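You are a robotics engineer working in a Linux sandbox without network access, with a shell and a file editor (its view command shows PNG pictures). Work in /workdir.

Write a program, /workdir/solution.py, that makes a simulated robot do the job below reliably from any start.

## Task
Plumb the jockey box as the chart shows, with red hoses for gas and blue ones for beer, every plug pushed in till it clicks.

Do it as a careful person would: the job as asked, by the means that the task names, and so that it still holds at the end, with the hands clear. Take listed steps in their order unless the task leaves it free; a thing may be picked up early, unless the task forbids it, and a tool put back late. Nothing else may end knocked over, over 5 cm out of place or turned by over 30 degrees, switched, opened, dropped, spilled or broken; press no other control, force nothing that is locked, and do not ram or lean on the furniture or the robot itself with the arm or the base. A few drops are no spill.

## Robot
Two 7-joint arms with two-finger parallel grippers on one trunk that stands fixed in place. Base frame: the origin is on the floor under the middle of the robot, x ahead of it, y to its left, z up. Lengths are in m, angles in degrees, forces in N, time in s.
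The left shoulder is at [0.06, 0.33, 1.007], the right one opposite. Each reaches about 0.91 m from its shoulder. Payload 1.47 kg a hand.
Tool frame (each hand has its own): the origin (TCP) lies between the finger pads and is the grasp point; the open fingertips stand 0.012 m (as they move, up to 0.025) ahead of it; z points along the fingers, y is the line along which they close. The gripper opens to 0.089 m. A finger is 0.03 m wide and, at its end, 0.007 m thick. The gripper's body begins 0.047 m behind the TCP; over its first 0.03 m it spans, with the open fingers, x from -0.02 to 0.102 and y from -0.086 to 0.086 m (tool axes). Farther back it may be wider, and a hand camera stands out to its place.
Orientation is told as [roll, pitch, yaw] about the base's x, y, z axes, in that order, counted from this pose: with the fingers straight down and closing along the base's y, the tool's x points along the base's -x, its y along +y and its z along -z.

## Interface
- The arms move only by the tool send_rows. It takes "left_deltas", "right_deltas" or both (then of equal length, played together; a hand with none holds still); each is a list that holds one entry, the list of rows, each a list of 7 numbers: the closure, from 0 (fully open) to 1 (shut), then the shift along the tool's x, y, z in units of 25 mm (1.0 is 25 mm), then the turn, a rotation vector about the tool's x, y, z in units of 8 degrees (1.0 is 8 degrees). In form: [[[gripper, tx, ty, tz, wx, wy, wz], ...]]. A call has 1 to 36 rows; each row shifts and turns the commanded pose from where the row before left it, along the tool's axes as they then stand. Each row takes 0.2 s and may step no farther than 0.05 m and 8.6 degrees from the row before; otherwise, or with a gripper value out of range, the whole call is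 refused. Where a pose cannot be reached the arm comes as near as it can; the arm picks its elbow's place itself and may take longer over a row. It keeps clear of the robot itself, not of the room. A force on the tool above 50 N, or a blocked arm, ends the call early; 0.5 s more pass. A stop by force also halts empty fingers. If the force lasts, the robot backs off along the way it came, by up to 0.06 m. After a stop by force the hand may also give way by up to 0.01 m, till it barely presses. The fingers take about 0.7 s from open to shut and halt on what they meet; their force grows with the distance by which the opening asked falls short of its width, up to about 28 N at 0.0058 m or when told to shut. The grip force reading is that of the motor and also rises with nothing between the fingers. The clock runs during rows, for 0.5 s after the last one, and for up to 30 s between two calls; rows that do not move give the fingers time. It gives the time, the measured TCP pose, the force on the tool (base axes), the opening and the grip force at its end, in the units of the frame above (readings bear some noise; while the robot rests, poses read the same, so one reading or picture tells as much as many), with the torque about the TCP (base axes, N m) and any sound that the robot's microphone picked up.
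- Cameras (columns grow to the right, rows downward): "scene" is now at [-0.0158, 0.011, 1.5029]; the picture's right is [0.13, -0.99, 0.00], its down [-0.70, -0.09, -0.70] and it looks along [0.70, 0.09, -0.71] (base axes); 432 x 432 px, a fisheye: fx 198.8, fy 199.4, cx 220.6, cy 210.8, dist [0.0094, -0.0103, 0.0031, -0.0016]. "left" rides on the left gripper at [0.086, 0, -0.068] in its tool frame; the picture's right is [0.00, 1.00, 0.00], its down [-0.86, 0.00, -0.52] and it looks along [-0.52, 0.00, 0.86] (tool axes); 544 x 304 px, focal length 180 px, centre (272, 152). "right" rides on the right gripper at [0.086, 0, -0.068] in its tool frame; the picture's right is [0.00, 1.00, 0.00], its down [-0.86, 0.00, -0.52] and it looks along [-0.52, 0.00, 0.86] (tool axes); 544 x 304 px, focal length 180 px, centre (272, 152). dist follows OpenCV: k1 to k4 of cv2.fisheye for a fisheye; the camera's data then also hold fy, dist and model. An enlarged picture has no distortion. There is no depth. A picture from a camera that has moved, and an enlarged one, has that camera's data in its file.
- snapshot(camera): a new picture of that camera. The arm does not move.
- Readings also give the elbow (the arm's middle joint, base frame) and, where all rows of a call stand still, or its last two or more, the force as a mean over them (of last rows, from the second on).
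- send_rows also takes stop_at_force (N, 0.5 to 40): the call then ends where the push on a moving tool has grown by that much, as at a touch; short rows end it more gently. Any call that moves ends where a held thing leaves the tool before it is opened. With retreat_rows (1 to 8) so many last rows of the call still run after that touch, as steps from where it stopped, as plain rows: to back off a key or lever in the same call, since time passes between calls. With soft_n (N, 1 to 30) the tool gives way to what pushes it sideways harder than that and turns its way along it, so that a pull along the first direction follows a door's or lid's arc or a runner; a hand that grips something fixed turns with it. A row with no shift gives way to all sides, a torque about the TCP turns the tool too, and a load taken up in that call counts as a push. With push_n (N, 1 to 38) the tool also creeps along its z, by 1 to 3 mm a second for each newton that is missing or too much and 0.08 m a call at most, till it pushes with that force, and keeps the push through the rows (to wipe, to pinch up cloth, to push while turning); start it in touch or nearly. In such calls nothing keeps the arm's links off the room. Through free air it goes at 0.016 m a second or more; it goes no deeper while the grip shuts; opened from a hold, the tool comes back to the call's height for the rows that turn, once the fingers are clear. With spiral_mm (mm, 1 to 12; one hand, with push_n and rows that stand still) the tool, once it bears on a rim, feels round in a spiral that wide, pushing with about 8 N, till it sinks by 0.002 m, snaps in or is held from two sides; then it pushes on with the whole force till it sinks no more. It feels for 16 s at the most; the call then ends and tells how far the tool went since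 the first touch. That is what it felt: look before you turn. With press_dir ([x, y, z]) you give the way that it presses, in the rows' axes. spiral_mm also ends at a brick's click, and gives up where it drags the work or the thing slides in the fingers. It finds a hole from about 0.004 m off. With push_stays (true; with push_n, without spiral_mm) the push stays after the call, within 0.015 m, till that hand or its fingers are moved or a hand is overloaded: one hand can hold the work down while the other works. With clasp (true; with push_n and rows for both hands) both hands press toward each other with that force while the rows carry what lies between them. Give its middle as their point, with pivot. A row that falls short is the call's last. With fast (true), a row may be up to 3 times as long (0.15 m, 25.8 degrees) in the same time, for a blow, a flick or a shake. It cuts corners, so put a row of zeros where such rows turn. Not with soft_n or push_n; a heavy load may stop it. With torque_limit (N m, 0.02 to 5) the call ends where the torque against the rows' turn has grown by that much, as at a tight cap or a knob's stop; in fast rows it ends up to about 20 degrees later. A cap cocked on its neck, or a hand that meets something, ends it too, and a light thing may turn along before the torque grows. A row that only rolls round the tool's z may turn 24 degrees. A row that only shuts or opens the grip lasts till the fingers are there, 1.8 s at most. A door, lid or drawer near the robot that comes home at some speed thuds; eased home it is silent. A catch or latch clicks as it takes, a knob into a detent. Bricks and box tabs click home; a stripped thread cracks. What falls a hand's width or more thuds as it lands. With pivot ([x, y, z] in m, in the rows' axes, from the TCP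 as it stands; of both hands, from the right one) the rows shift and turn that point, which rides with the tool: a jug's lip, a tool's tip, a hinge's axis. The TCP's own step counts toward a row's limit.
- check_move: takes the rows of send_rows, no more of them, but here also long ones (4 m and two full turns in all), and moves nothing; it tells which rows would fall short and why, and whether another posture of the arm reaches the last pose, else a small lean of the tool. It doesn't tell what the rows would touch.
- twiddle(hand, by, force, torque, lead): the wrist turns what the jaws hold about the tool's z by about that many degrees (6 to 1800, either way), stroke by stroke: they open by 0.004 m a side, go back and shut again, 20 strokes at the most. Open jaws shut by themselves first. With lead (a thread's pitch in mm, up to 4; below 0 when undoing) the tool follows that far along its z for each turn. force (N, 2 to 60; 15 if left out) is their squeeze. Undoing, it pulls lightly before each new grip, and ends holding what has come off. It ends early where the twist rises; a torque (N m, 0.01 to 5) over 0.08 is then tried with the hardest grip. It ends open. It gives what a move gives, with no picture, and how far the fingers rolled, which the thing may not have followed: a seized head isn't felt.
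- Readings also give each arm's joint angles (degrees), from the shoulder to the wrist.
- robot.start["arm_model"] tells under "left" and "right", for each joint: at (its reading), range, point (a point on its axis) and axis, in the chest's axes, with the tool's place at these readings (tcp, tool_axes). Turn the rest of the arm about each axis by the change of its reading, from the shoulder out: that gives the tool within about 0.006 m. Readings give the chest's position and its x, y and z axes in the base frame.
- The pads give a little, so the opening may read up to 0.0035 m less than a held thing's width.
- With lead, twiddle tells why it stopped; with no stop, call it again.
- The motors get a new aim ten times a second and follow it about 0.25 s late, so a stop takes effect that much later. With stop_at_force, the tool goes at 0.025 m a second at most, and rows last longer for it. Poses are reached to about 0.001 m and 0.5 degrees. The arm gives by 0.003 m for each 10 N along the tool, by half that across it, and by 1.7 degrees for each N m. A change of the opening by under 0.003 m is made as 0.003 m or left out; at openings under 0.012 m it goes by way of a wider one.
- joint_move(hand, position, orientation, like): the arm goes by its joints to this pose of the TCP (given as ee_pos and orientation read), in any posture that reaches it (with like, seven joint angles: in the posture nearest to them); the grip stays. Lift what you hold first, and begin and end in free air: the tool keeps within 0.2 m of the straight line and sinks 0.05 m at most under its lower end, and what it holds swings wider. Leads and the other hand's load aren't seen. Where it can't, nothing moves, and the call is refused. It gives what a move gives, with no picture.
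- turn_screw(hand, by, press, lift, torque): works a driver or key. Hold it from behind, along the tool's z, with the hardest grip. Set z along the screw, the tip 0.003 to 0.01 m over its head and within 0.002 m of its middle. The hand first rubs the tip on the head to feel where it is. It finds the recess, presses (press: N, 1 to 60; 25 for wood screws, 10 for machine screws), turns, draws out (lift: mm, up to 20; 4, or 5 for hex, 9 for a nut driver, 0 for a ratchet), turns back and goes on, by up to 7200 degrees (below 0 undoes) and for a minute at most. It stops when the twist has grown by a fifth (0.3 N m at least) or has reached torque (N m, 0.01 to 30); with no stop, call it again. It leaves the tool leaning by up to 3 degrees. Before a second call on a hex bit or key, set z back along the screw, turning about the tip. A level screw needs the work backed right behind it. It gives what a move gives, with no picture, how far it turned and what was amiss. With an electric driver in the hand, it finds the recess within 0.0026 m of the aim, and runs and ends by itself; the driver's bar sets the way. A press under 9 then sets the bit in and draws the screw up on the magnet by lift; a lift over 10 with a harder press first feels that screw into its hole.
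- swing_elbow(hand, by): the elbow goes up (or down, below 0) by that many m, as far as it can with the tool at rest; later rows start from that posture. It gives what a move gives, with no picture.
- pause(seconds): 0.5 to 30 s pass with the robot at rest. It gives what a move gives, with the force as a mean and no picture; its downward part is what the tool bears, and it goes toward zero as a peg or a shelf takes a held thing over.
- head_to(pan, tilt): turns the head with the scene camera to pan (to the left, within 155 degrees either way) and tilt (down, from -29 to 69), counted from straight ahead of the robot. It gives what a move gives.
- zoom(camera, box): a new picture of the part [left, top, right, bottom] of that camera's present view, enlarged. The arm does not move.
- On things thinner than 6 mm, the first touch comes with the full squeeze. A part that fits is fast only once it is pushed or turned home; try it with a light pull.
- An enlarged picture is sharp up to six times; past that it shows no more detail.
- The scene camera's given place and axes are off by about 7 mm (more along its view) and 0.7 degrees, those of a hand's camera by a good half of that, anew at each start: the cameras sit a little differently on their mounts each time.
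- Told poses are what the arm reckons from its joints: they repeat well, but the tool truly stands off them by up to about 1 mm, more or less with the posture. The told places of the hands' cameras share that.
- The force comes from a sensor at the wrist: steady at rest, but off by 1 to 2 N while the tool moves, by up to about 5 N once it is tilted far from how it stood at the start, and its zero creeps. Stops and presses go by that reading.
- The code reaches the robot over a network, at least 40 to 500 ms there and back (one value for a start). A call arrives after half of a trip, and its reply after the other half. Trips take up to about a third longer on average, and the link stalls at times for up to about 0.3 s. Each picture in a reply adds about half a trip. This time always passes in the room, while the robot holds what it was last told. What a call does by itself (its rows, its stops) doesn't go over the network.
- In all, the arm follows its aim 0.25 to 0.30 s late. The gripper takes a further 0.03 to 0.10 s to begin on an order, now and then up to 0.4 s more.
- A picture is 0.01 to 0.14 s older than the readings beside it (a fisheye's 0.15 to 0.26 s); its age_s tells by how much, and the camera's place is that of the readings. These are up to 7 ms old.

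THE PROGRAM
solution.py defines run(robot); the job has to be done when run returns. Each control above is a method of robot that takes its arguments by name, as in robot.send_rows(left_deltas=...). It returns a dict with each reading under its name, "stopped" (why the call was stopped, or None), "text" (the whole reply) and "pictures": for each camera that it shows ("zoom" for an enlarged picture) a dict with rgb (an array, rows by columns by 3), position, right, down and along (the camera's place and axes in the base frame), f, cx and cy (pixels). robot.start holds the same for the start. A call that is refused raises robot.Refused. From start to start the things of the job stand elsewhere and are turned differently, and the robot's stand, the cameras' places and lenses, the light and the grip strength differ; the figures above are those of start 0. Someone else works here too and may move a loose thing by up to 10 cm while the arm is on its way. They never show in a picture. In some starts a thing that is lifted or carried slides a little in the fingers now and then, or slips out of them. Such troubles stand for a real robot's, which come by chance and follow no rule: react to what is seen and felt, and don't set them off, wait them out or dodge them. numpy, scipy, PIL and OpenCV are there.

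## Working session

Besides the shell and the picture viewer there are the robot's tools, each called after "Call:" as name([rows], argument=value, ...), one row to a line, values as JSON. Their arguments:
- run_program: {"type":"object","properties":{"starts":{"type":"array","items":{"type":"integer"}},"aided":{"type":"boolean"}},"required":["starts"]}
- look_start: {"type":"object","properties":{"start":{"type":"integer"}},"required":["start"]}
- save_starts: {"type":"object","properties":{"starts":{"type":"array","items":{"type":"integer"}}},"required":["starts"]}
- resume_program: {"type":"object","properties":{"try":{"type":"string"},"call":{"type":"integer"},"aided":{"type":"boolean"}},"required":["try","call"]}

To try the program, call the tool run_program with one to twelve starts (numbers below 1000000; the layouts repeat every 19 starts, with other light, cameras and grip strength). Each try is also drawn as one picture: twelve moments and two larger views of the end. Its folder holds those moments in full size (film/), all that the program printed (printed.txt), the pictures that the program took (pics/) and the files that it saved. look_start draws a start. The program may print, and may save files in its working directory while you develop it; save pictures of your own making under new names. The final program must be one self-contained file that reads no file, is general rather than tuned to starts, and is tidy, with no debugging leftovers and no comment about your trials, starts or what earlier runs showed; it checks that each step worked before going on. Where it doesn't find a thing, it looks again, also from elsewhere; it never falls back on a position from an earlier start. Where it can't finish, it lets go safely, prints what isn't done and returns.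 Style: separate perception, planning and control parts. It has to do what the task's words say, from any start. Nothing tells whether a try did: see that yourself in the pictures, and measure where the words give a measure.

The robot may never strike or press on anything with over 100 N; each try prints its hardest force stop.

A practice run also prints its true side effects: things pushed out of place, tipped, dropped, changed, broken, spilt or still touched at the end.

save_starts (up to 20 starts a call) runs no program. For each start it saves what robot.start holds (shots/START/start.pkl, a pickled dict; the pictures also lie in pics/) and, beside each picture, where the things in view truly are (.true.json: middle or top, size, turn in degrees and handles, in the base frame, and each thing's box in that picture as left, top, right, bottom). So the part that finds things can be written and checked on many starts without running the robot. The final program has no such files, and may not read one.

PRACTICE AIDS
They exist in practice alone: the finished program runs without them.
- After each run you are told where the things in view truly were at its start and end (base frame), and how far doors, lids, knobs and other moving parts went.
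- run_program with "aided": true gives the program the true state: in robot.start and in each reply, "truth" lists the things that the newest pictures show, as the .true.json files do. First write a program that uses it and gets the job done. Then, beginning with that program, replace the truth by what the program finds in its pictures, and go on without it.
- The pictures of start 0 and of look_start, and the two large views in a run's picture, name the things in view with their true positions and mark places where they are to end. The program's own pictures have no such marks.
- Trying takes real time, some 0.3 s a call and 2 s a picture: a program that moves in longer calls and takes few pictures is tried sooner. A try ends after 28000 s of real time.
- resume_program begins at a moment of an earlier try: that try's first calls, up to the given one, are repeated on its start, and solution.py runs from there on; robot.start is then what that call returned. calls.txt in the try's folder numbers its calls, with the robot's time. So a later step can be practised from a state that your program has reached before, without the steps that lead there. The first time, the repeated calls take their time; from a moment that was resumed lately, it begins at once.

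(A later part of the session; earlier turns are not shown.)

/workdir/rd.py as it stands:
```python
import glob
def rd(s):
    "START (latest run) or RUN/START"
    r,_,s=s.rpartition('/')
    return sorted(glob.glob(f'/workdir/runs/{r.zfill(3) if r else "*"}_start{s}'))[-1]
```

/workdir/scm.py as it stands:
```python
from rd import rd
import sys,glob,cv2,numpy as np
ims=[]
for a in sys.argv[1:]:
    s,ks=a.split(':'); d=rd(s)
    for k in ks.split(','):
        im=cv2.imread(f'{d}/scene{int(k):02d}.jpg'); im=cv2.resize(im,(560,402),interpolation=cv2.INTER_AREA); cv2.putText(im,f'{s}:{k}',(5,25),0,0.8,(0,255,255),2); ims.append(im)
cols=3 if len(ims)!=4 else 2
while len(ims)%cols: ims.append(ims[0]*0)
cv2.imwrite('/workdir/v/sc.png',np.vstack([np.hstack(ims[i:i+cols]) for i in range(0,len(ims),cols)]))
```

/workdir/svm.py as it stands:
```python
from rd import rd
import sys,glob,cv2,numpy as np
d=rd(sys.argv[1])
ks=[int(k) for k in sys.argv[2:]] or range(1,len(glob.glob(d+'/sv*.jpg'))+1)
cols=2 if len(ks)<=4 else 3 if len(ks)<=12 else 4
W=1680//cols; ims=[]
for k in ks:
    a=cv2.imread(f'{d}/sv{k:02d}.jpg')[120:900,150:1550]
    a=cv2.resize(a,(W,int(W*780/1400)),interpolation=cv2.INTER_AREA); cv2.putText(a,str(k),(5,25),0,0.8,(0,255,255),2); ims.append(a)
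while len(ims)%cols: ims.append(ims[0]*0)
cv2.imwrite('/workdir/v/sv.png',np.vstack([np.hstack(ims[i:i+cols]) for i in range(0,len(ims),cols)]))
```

```bash
cd /workdir; python sm.py 196 195 192 193 204 | cut -c1-200
```

```text
== 037_start196
 S1@67 L b(.56,.19,92,r-24 TIP HI) o27>(.40,.57,99)
 S2@118 R r(.56,-.29,-82,r24) o27>(.41,-.55,-94)
 S3@156 NONE L b(.40,.56,102)>(.38,.55,90) & R b(.56,-.09,-62,r9) o27>(.38,-.13,-90)
 S4@212 L r(.49,.12,95,r-17) o27>(.42,.45,90)
 S5@250 NONE L r(.39,.44,94,r17) o27>(.40,.31,93) & R r(.44,-.23,-84,r17) o27>(.43,-.37,-87) !left hand was stopped on its way! s11
 S6@277 NONE L r(.39,.44,274,r-17 flip) o27>(.40,.31,273) & R r(.44,-.23,-84,r17) o27>(.43,-.37,-87)
 S7@343 R b(.48,-.33,-85)>(.56,-.53,-82)
 S8@377 L b(.49,.14,91)>(.51,.21,89)
 S9@411 L r(.40,.30,96) o23>reg-cider & R r(.43,-.37,-86)>keg-cider@-120 P7+ P7+
 S10@490 L r(.43,.37,99)>(.43,.40,90) & R r(.47,-.29,-100)>(.43,-.28,-90)
 S11@545 L b(.47,.24,81)>(.48,.39,87)
 S12@579 R r(.43,-.26,-98)>(.44,-.37,-90)
 S13@612 R b(.48,-.29,-78)>(.54,-.53,-84)
 S14@646 L b(.46,.14,96,r17) o27>(.50,.23,90)
 S15@685 L r(.43,.30,98)>(.41,.55,96)
 S16@719 R r(.48,-.13,-268,r-17 flip) o27>(.43,-.21,-272)
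 S17@759 L b(.49,.22,76)>(.47,.25,91)
 S18@792 R r(.43,-.20,-99)>(.41,-.25,-96)
 S19@827 L b(.47,.24,83)>(.47,.35,92)
 S20@860 R b(.38,-.13,-88)>box-stout & L b(.38,.54,94)>keg-stout@120 P7+ P5+
 S21@936 R r(.42,-.24,-102)>(.40,-.45,-92)
 S22@970 L b(.47,.33,82)>(.44,.39,91)
 S23@1003 L b(.44,.38,94)>(.50,.43,83)
 S24@1036 L r(.43,.23,283,r17 flip) o27>(.42,.55,269) !hose could not be lifted! s52
 S25@1072 L r(.42,.23,105,r-17) o27>(.42,.55,89)
 S26@1112 NONE R r(.41,-.13,-88)>(.38,-.55,-92)
 S27@1146 NONE R r hose.10(.41,.03,-96 flip) o26>(.41,.10,-91)
 S28@1180 NONE L r(.41,.21,92,r-17) o27>(.40,.13,90) & R r(.38,-.46,-92)>(.40,-.55,-90)
 S29@1241 NONE L r(.40,.12,95)>(.40,.13,90) & R r(.40,-.55,-90)>(.40,-.55,-90)x
 S30@1296 NONE L r(.40,.13,94)>(.40,.13,90) & R r(.40,-.55,-90)>(.40,-.55,-90)
 S31@1351 NONE R r(.40,-.55,-90)>reg-stout & L r(.40,.12,95)>keg-stout@120 P7+ m2.7 P5+
 S32@1428 NONE !NOPLAN!
 S33@1440 NONE !NOPLAN!
 S34@1452 NONE !NOPLAN!
 S35@1464 NONE !NOPLAN!
 S36@1476 NONE !NOPLAN!
 S37@1488 NONE
== 037_start195
 S1@64 R r hose.06(.31,-.23,-169) o26>(.39,-.27,-106)
 S2@97 L r hose.04(.49,.27,94 HI) o26>(.43,.52,85)
 S3@129 L b(.46,.21,93,r17) o27>(.46,.13,99) & R b(.58,-.45,-79)>(.56,-.55,-81)
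 S4@188 R r(.36,-.20,-122)>(.37,-.37,-96)
 S5@222 L b(.46,.12,102) o27>(.46,.13,99) & R b(.56,-.55,-81)>(.56,-.55,-81)
 S6@276 L b(.46,.12,102) o23>(.46,.13,99) & R b(.56,-.55,-81)>(.56,-.55,-81)
 S7@331 R r(.37,-.36,-97)>(.37,-.47,-96)
 S8@365 L r(.45,.21,86)>(.38,.29,93)
 S9@398 L r(.38,.29,98)>(.34,.49,96)
 S10@431 R r(.40,-.19,-91)>(.38,-.33,-88)
 S11@464 R r(.43,-.11,-78,r-17) o27>(.43,-.27,-91)
 S12@502 R r(.43,-.26,-90)>(.44,-.41,-89)
 S13@536 L b(.46,.12,102)>(.45,.13,99) & R b(.56,-.55,-80)>(.55,-.55,-81)
 S14@591 L r(.42,.27,85)>(.48,.57,87)
 S15@625 R b(.48,-.44,-82)>(.45,-.57,-85)
 S16@658 R r(.33,-.36,-113)>(.37,-.49,-96)
 S17@692 L r(.46,.43,80)>reg-cider P5+
 S18@735 L b(.45,.12,103)>(.45,.55,90) & R b(.55,-.55,-80)>(.45,-.13,-90)
 S19@791 L b(.45,.54,94)>box-cider & R b(.45,-.13,-90)>keg-cider@-120 P7+ P6+
 S20@869 R r(.37,-.48,-95)>reg-stout & L r(.41,.19,86)>keg-stout@120 P8+ P6+
 S21@947 R r hose.04(.40,.04,-124) o26>(.41,-.32,-98) !red hose does not show where it was seen! s48
 S22@968 R r hose.04(.40,.04,-304 flip) o26>(.39,-.32,-280) !fingertips did not come down on table! s49
 S23@995 R r hose.04(.41,.04,-124) o26>(.39,-.32,-100)
 S24@1028 R b(.45,-.56,-85)>box-stout & L b(.35,.11,106) o27>keg-stout@150 P7+ P7+
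 S25@1106 NONE L r hose.33(.30,.09,27 flip) o26>(.49,.01,92)
 S26@1140 !NOPLAN!
 S27@1152 !NOPLAN!
 S28@1164 !NOPLAN!
 S29@1176 !NOPLAN!
 S30@1188 !NOPLAN!
 S31@1200
== 037_start192
 S1@64 R r(.49,-.30,-82)>(.46,-.45,-90)
 S2@99 L r(.48,.23,94)>(.40,.45,96)
 S3@133 R r(.47,-.22,-85)>(.45,-.39,-86)
 S4@167 L r(.42,.29,101)>(.36,.49,99)
 S5@201 R b(.49,-.39,-80,r9) o27>(.54,-.61,-82)
 S6@235 L b(.47,.06,93) o27>(.49,.11,90)
 S7@269 R r(.45,-.25,-100) o27>(.48,-.51,-84)
 S8@302 L b(.48,.10,82)>(.50,.15,87)
 S9@336 R r(.48,-.50,-89)>(.46,-.61,-92)
 S10@370 L r(.40,.33,69)>reg-cider@-17 & R r(.42,-.32,-90)>keg-cider@-120 P7+ P5+
 S11@447 L r(.45,.07,99)>(.38,.39,95) !hose could not be lifted! s22
 S12@477 R r(.45,.07,-80 flip)>(.35,.05,-70)
 S13@510 L b(.48,.12,69)>(.39,.35,100)
 S14@544 NONE L r(.35,.06,127,r17) o27>(.35,.43,96)
 S15@582 L b hose.04(.40,.57,49) o26>(.52,.49,62)
 S16@616 R r(.43,-.24,-81)>(.41,-.51,-87)
 S17@649 NONE L r(.41,.17,102,r-17) o27>(.37,.53,92)
 S18@687 NONE R r(.39,-.14,-267 flip) o23>(.35,-.63,-270)
 S19@721 NONE L b hose.04(.42,.56,83) o26>(.58,.49,64)
 S20@755 NONE R b(.39,-.06,-84,r-17) o27>(.40,-.27,-99)
 S21@793 R r(.35,-.62,-85)>reg-stout & L r(.41,.06,81)>keg-stout@120 P5+ P5+
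 S22@867 R b(.36,-.42,-89 HI)>(.36,-.63,-89)
 S23@901 L b(.55,.39,258 flip)>(.37,.13,276) & R b(.40,-.27,-99)>(.44,-.55,-84)
 S24@957 R b(.43,-.55,-84)>box-stout & L b(.37,.12,99)>keg-stout@150 P6+ P8+
 S25@1036 L b(.35,.05,94)>box-cider & R b(.36,-.62,-89)>keg-cider@-120 P7+ P5+
 S26@1113
== 037_start193
 S1@67 L r(.50,.37,81)>(.57,.55,86)
 S2@101 R r(.52,-.26,-83 HI) o23>(.36,-.57,-102)
 S3@134 R b(.46,-.33,-88)>(.39,-.35,-100)
 S4@167 R r(.35,-.56,-102)>(.53,-.57,-83)
 S5@200 R b(.39,-.35,-118)>(.35,-.35,-110)
 S6@233 L b(.46,.30,94)>(.34,.57,94)
 S7@267 L r hose.08(.50,.10,20) o18>(.45,.39,93)
 S8@300 R b(.42,-.04,-120,r17) o27>(.39,-.51,-87)
 S9@338 R r(.43,-.20,-76,r-17) o27>(.52,-.21,-75)
 S10@376 R b(.49,-.36,-83,r9) o27>(.34,-.57,-94)
 S11@409 L r(.57,.55,86)>reg-cider & R r(.50,-.12,-92)>keg-cider@-120 P7+ P5+
 S12@485 R r(.41,-.39,-71,r-17) o27>(.45,-.41,-83)
 S13@523 L b(.38,.09,99)>(.38,.47,88)
 S14@557 R b hose.04(.38,-.62,-92) o26>(.64,-.53,-62)
 S15@591 L b(.38,.46,93)>(.60,.57,73)
 S16@624 NONE R r(.46,-.14,-264,r17 flip) o27>(.39,-.39,-283)
 S17@663 L b(.59,.56,67)>(.36,.55,105)x
 S18@698 L r(.52,.28,77)>(.37,.25,90) & R r(.38,-.38,-101)>(.37,-.43,-90)
 S19@753 L b(.37,.55,111)>(.33,.55,90) & R b(.43,-.11,-272,r-9 flip) o27>(.33,-.13,-270)
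 S20@809 L r(.38,.25,93)>(.52,.51,80)
 S21@842 L r(.40,-.15,81,r-17 flip) o27>(.33,-.23,76)
 S22@881 R b(.57,-.44,-232 flip)>(.37,-.57,-273)
 S23@915 L b(.33,.55,94)>box-cider & R b(.33,-.13,-90)>keg-cider@-120 P5+ P8+
 S24@992 L b(.45,.11,261,r-17 flip) o27>(.35,.57,271)
 S25@1031 L r(.50,.42,79)>(.36,.19,90) & R r(.33,-.22,-287 flip)>(.36,-.49,-270)
 S26@1088 R b(.39,-.11,-82,r9) o27>box-stout & L b(.35,.56,91)>keg-stout@120 h0.2 [-0.4 0.8 -5.8] 13.4 m1.8 m1.9 m2.0 m1.9 m2.0 m1.9 m2.1 m1.9 m2.0 m2.3 m2.3 h0.22 [ 0.4 0.2 -0.6] -1.2 P6+ P5+
 S27@1209 R r(.35,-.49,-90)>reg-stout & L r(.36,.19,94)>keg-stout@120 P7+ P6+
 S28@1286
== 037_start204
 S1@67 L b(.49,.23,97,r-24 TIP HI) o23>(.30,.63,104) !left hand was stopped on its way! s03
 S2@117 NONE L b(.35,.36,105,r-17 HI) o27>(.30,.61,103) !left hand was stopped on its way! s05
 S3@156 NONE L b(.35,.36,267,r17 flip HI) o27>(.37,.63,278) !left hand was stopped on its way! s07
 S4@198 R b(.35,-.43,-87 HI)>(.31,-.53,-91)
 S5@230 NONE L r hose.06(.48,.34,76,r-11) o18>(.34,.55,101)
 S6@262 NONE R r(.44,-.06,-80)>(.34,-.07,-97)
 S7@295 NONE L b(.34,.37,83,r-17 HI) o27>(.30,.51,104) !left hand was stopped on its way! s15
 S8@334 L b(.33,.37,256,r17 flip HI) o27>(.30,.49,284) !left hand was stopped on its way! s17
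 S9@375 R b(.43,-.17,-111)>box-stout & L b(.33,.37,66) o27>keg-stout@120 P6+ h0.31 [ 0.5 1.8 -1.1] -8.2 P8+
 S10@453 L r(.32,.60,106)>reg-cider & R r(.34,-.07,-100)>keg-cider@-120 P5+ P6-6.1 m11.1 P6+
 S11@543 R r(.37,-.28,-90)>reg-stout & L r(.37,.40,92)>keg-stout@120 !hose could not be lifted! s24
 S12@594 R r(.37,-.28,-89)>reg-stout & L r(.34,.40,93)>keg-stout@120 P7+ P5+
 S13@669 L b(.30,.15,94)>box-cider & R b(.30,-.53,-91)>keg-cider@-120 P7+ P6-6.6 m11.6 P5+
 S14@761
```

```bash
cd /workdir && python svm.py 196 $(seq 1 12) && cp v/sv.png v/s1.png && python svm.py 196 13 15 17 20 21 22 24 25 26 27 28 32 && cp v/sv.png v/s2.png; grep stock runs/037_start196/log.txt | awk '{printf "%s/%s ",$2,$4}'
```

```text
3.11/0 3.37/1 3.3/2 1.91/2 1.96/3 1.89/4 1.14/4 1.29/5 1.25/6 1.26/0 1.07/0 0.87/0 1.25/1 1.73/2 1.39/3 2.04/4 0.94/5 1.0/6 0.9/7 0.89/8 2.23/0 1.2/0 1.02/0 1.1/1 1.09/2 5.2/3 6.51/4 3.06/5 3.02/6 3.09/7 3.06/8 2.76/0 2.66/0 2.78/0 2.8/0 2.76/0 
```

View /workdir/v/s1.png

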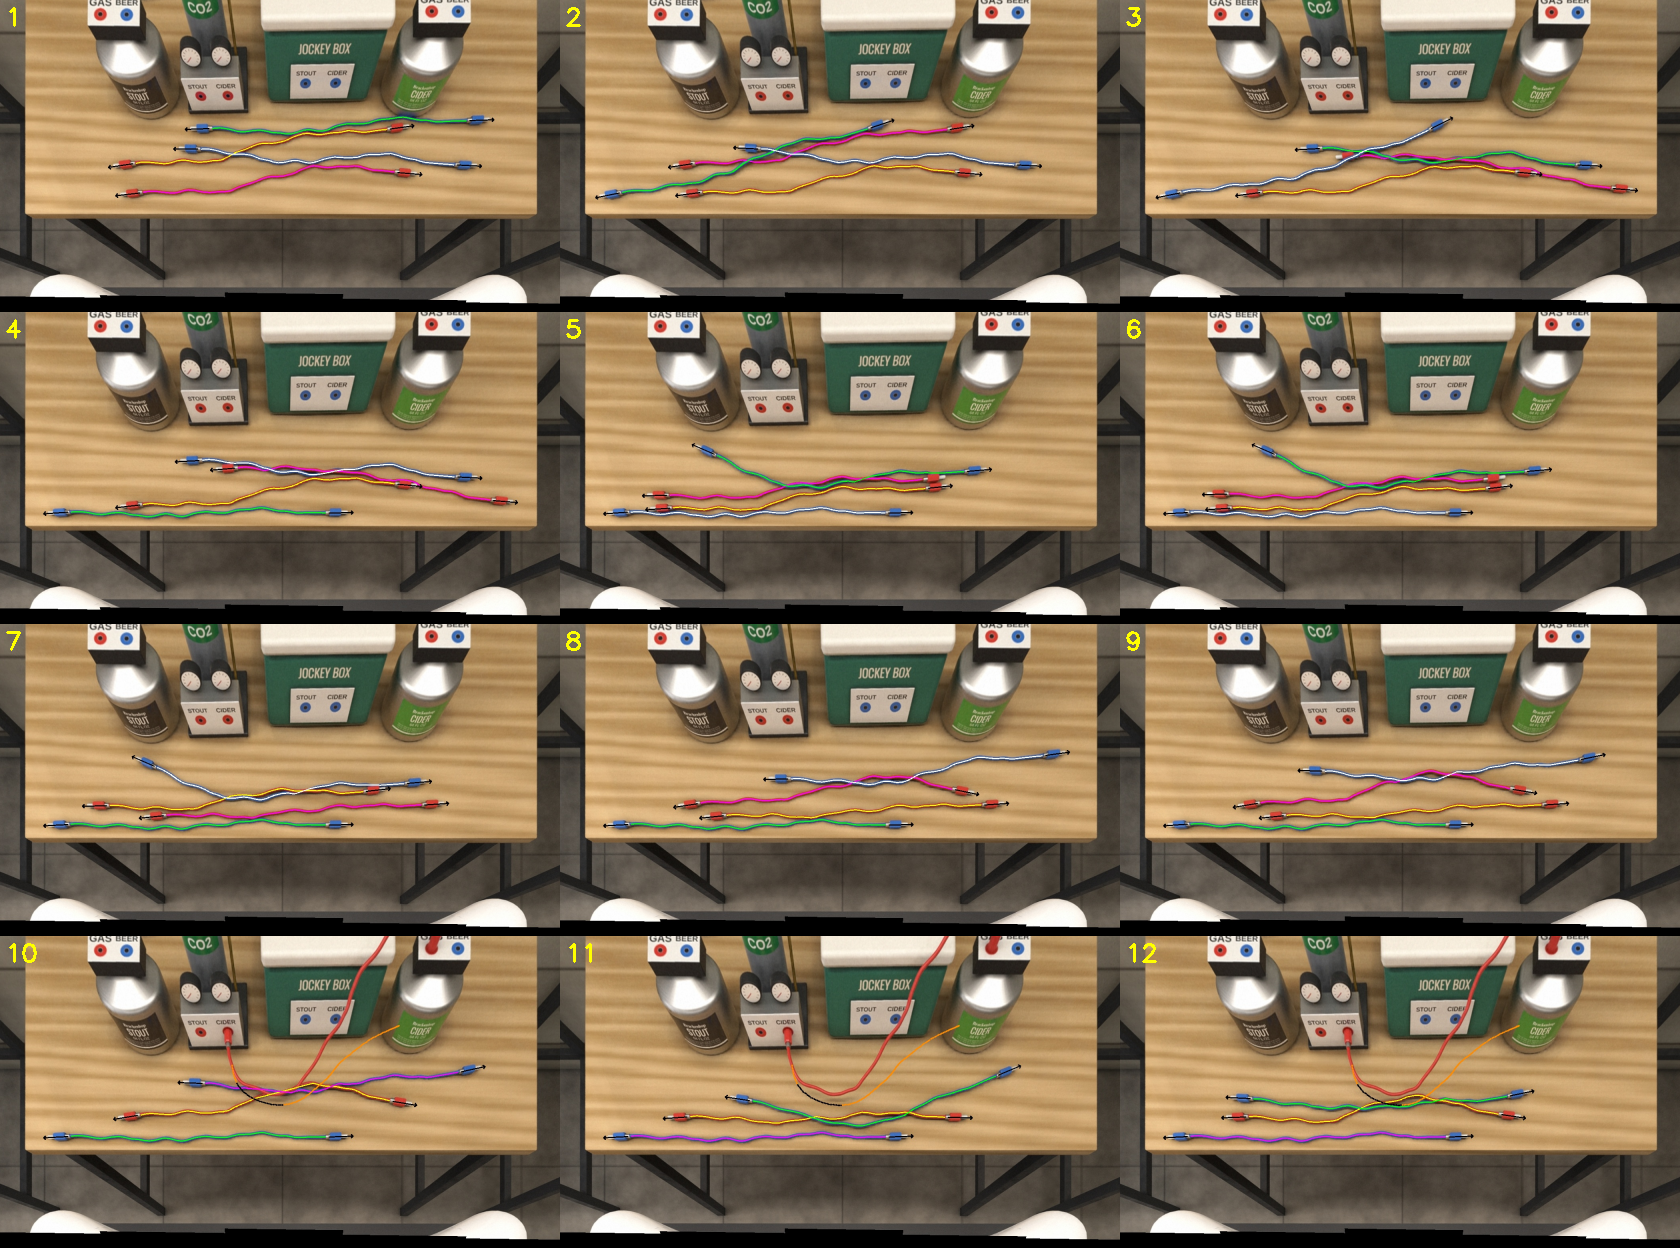

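View /workdir/v/s2.png

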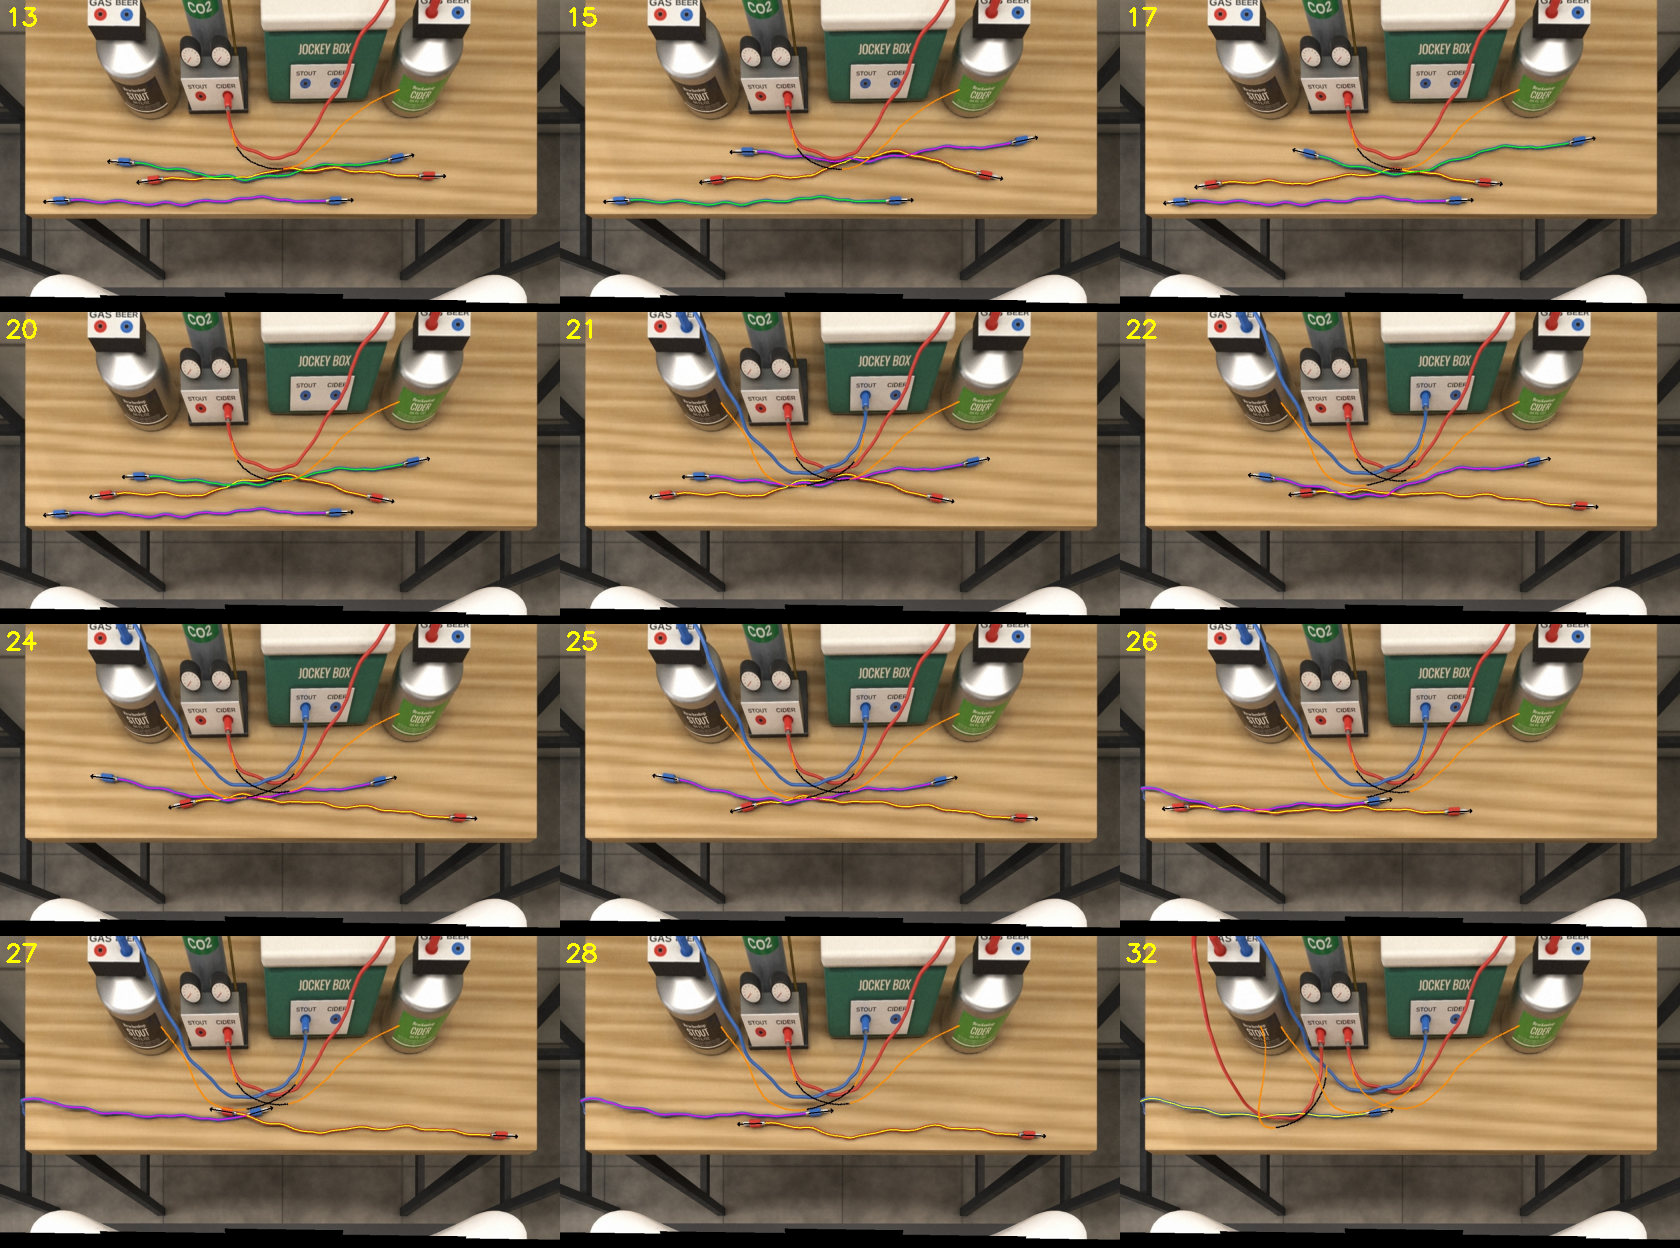

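```bash
cd /workdir && python svm.py 195 1 2 3 4 5 7 8 9 10 11 12 13 14 15 16 17 18 19 21 23 24 25 26 && cp v/sv.png v/s1.png && python svm.py 192 $(seq 1 24) && cp v/sv.png v/s2.png; for s in 195 192; do grep stock runs/037_start$s/log.txt | awk '{printf "%d:%s/%s ",NR,$2,$4}'; echo; done
```

```text
1:3.79/0 2:2.34/0 3:1.83/0 4:1.2/0 5:0.72/0 6:0.66/0 7:0.63/1 8:0.72/2 9:1.39/3 10:1.58/4 11:1.34/5 12:1.1/6 13:1.04/7 14:0.92/8 15:1.62/9 16:1.67/10 17:0.69/11 18:0.57/0 19:0.28/0 20:0.17/0 21:0.1/0 22:0.1/1 23:0.1/2 24:0.11/3 25:0.0/0 26:0.0/1 27:0.0/1 28:0.0/1 29:0.0/1 30:0.0/1 
1:1.68/0 2:1.5/0 3:1.41/0 4:1.54/1 5:1.68/2 6:2.07/3 7:1.86/4 8:1.03/4 9:1.08/5 10:1.2/6 11:1.72/0 12:1.71/1 13:1.27/1 14:1.82/2 15:5.38/3 16:3.95/4 17:2.76/5 18:3.73/6 19:4.46/7 20:2.83/8 21:2.48/9 22:2.32/0 23:0.99/0 24:0.12/0 25:0.04/0 
```

View /workdir/v/s1.png

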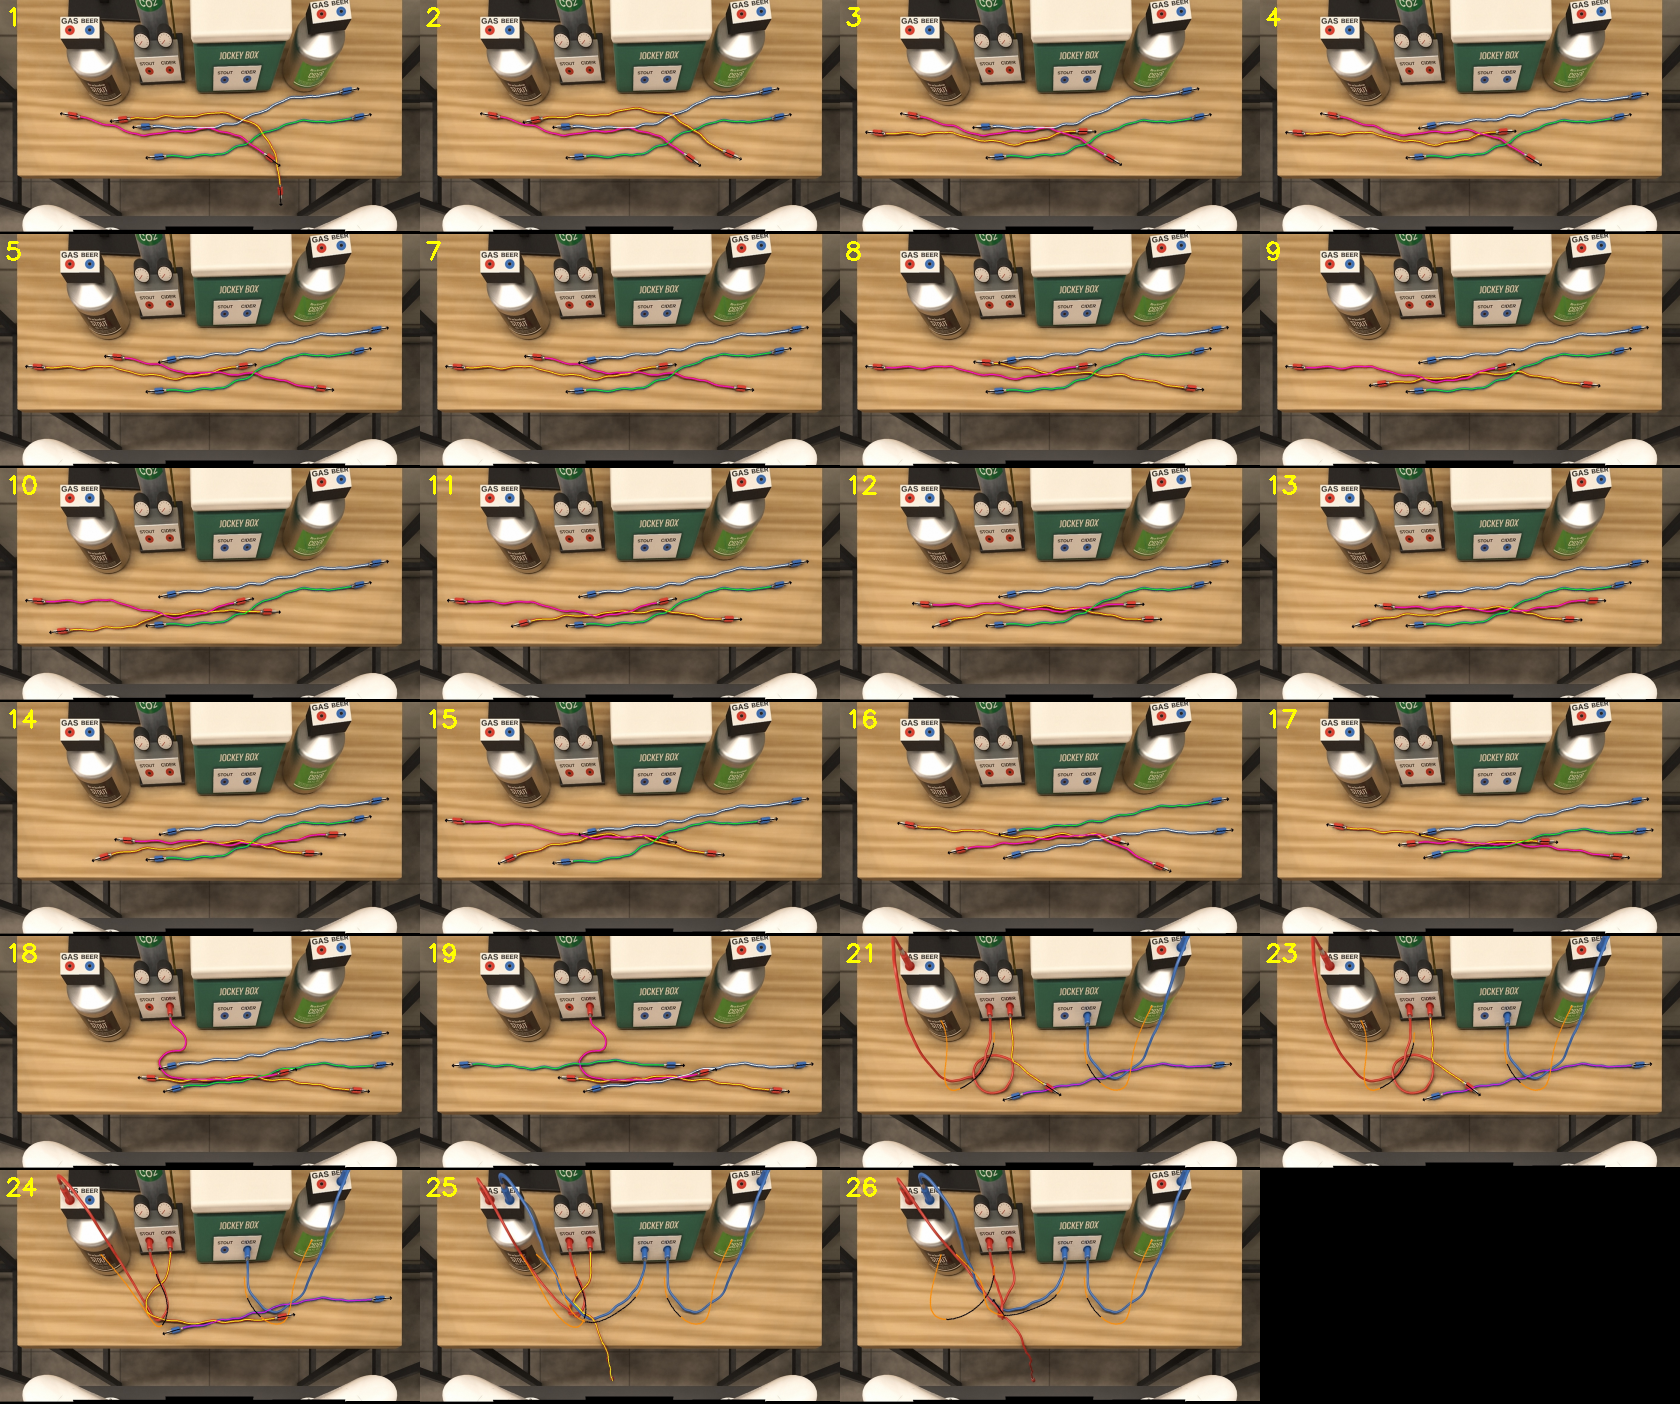

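View /workdir/v/s2.png

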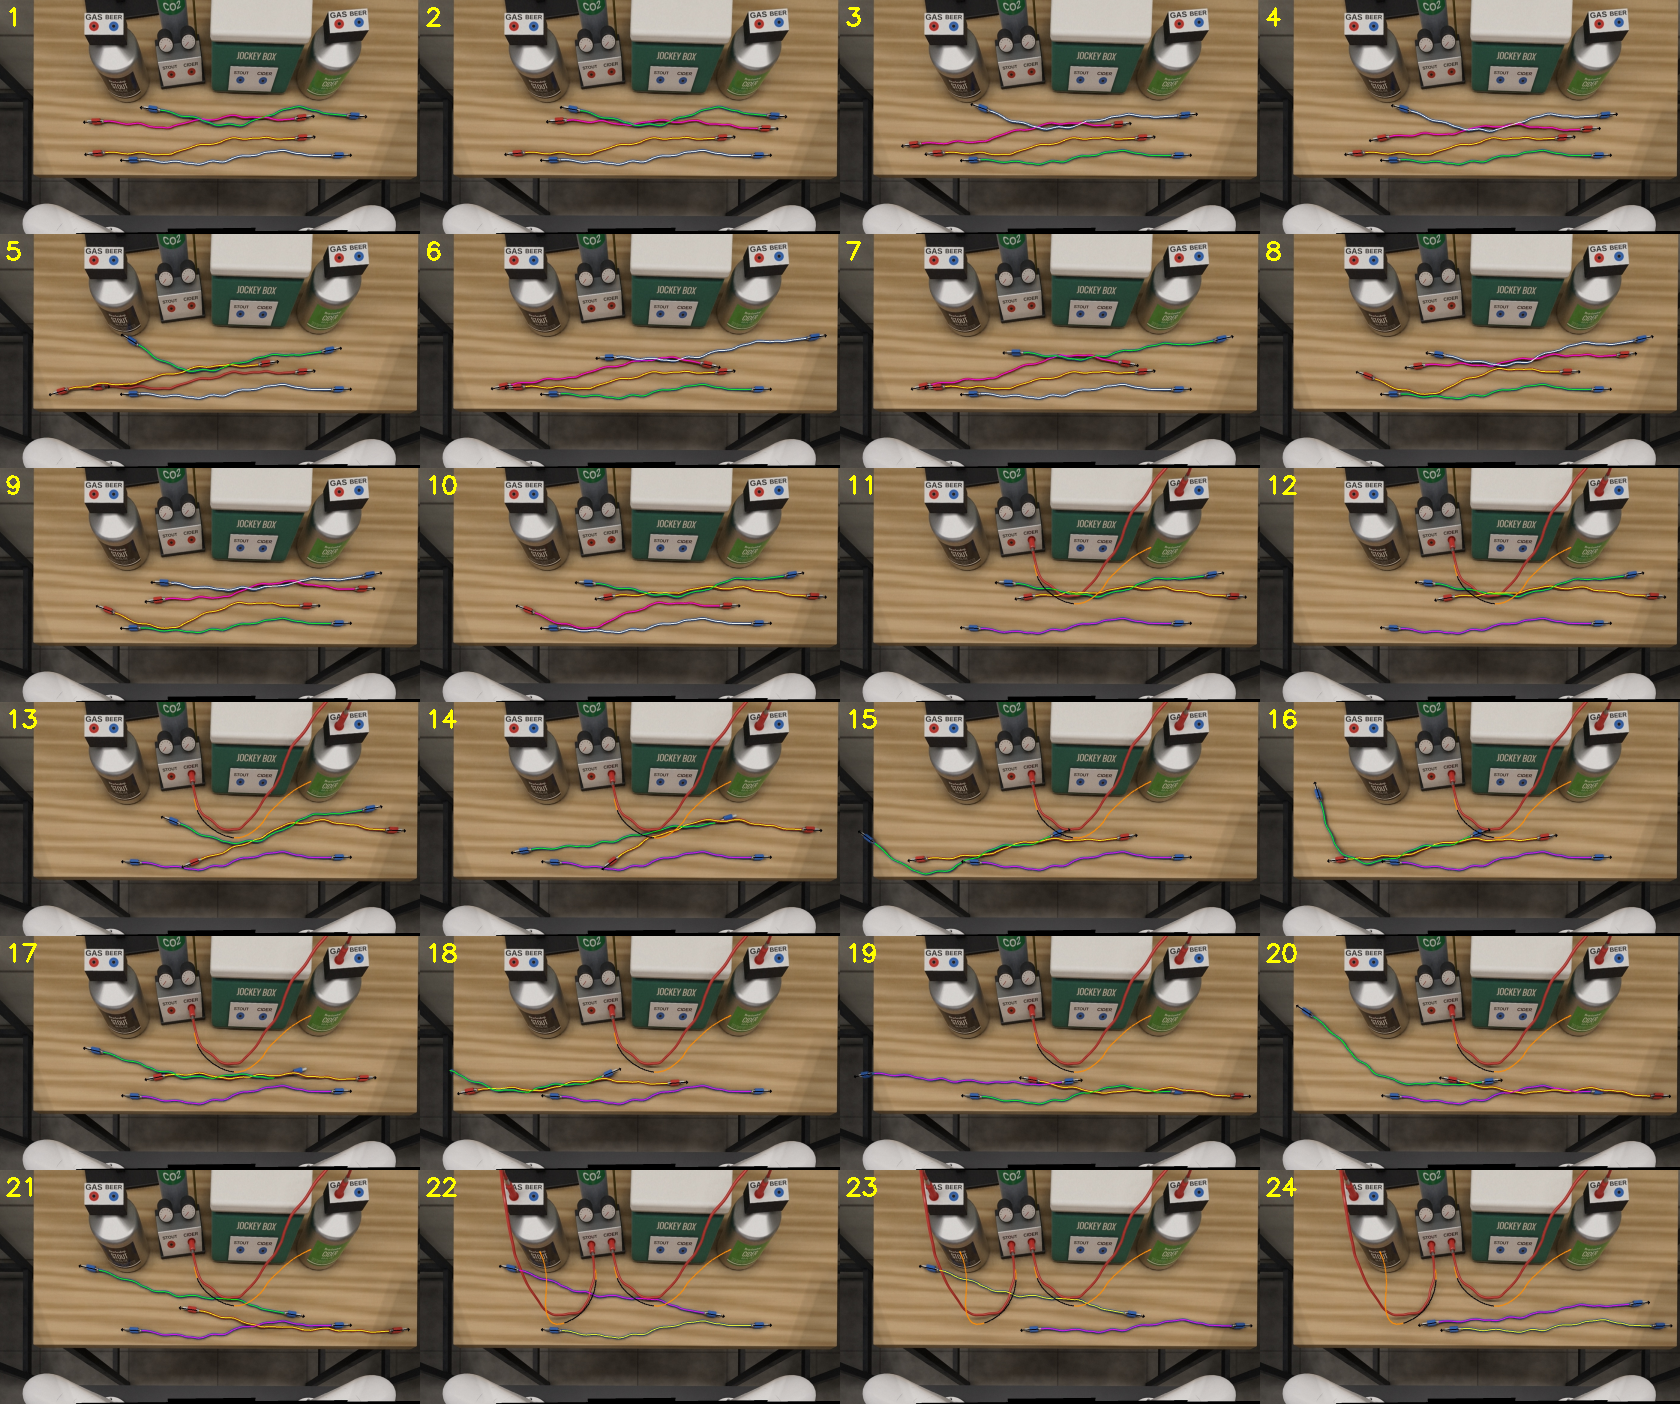

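```bash
cd /workdir && python svm.py 193 $(seq 1 24) && cp v/sv.png v/s1.png && python scm.py 204:1,2,3,4,5,7,15,23,24; grep -n -A28 "^SURVEY 2 " runs/037_start204/log.txt | cut -c1-260 | tail -16
```

```text
75-   t285.2 l [0.3531, 0.3583, 0.7506] [-17.2, 0.0, 104.0] F[-0.5, 0.3, 0.0] T[-0.05, -0.05, 0.0] w0.027 q[-33, -10, 15, 175, -50, -5, -44]  
76-   t286.3 l [0.3531, 0.3583, 0.7507] [-17.2, 0.0, 104.0] F[-0.5, 0.5, 0.0] T[-0.07, -0.05, 0.0] w0.0201 q[-33, -10, 15, 175, -50, -5, -44]  
77-   t287.1 l [0.3542, 0.3582, 0.7498] [-17.2, 0.1, 104.0] F[-0.4, 0.3, 0.1] T[-0.07, -0.04, 0.0] w0.0201 q[-36, -9, 18, 175, -49, -5, -44]  
78-   t287.9 l [0.3532, 0.3585, 0.7491] [-17.2, 0.1, 104.1] F[-0.4, 0.3, 0.3] T[-0.04, -0.06, 0.01] w0.0201 q[-38, -9, 21, 175, -49, -6, -44]  
79-   t289.0 l [0.3539, 0.3574, 0.748] [-17.2, 0.0, 104.0] F[-2.2, 1.0, 4.6] T[-0.05, 0.03, -0.02] w0.0201 q[-41, -9, 24, 175, -48, -6, -44]  
80-   touch 0.4 [ 0.2 -0.8]
81-   t289.8 l [0.3538, 0.3583, 0.7503] [-17.3, 0.0, 104.0] F[-0.3, 0.3, 0.1] T[-0.04, -0.03, 0.0] w0.0201 q[-36, -10, 18, 175, -49, -5, -43]  
82-   t290.8 l [0.3537, 0.3583, 0.7504] [-17.3, 0.0, 104.0] F[-0.3, 0.3, 0.1] T[-0.03, -0.03, 0.01] w0.0179 q[-36, -10, 18, 175, -49, -5, -43]  
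83-   t293.9 l [0.3322, 0.3487, 0.7874] [-0.1, 0.0, 104.7] F[0.1, 0.4, -0.2] T[-0.08, 0.02, 0.0] w0.0179 q[3, -21, -8, 168, -5, 33, -76] {'stop_at_force': 6} 
84-   scene04 call 136
85-   t308.1 l [0.3497, 0.3861, 0.9785] [0.2, 0.0, 103.7] F[1.3, -4.1, -2.1] T[-0.09, 0.0, 0.0] w0.0179 q[3, -37, -12, 143, -7, 73, -80] {'stop_at_force': 6} ["stopped in row 11 (left hand): the force on the tool changed by as much as was asked; the commanded 
86-   t321.6 l [0.3317, 0.3498, 0.7889] [-0.1, -0.1, 104.8] F[-0.1, 0.4, -0.2] T[-0.06, 0.01, 0.0] w0.0179 q[4, -22, -10, 168, -7, 34, -75] {'stop_at_force': 10} 
87-TROUBLE the left hand was stopped on its way
88-   scene05 call 139
89-   t323.9 l [0.349, 0.3586, 0.7635] [-17.3, 0.3, 105.2] F[-0.5, 0.2, 0.1] T[-0.02, -0.05, 0.01] w0.0179 q[-14, -17, 4, 179, -22, 0, -63] {'stop_at_force': 10} 
90-   t325.7 l [0.3504, 0.3588, 0.7498] [-17.2, 0.2, 105.2] F[-0.4, 0.4, 0.9] T[0.0, 0.0, 0.01] w0.0179 q[-29, -11, 19, 178, -23, -6, -61] {'stop_at_force': 4} ["stopped in row 5 (left hand): the force on the tool changed by as much as was asked; the commanded
```

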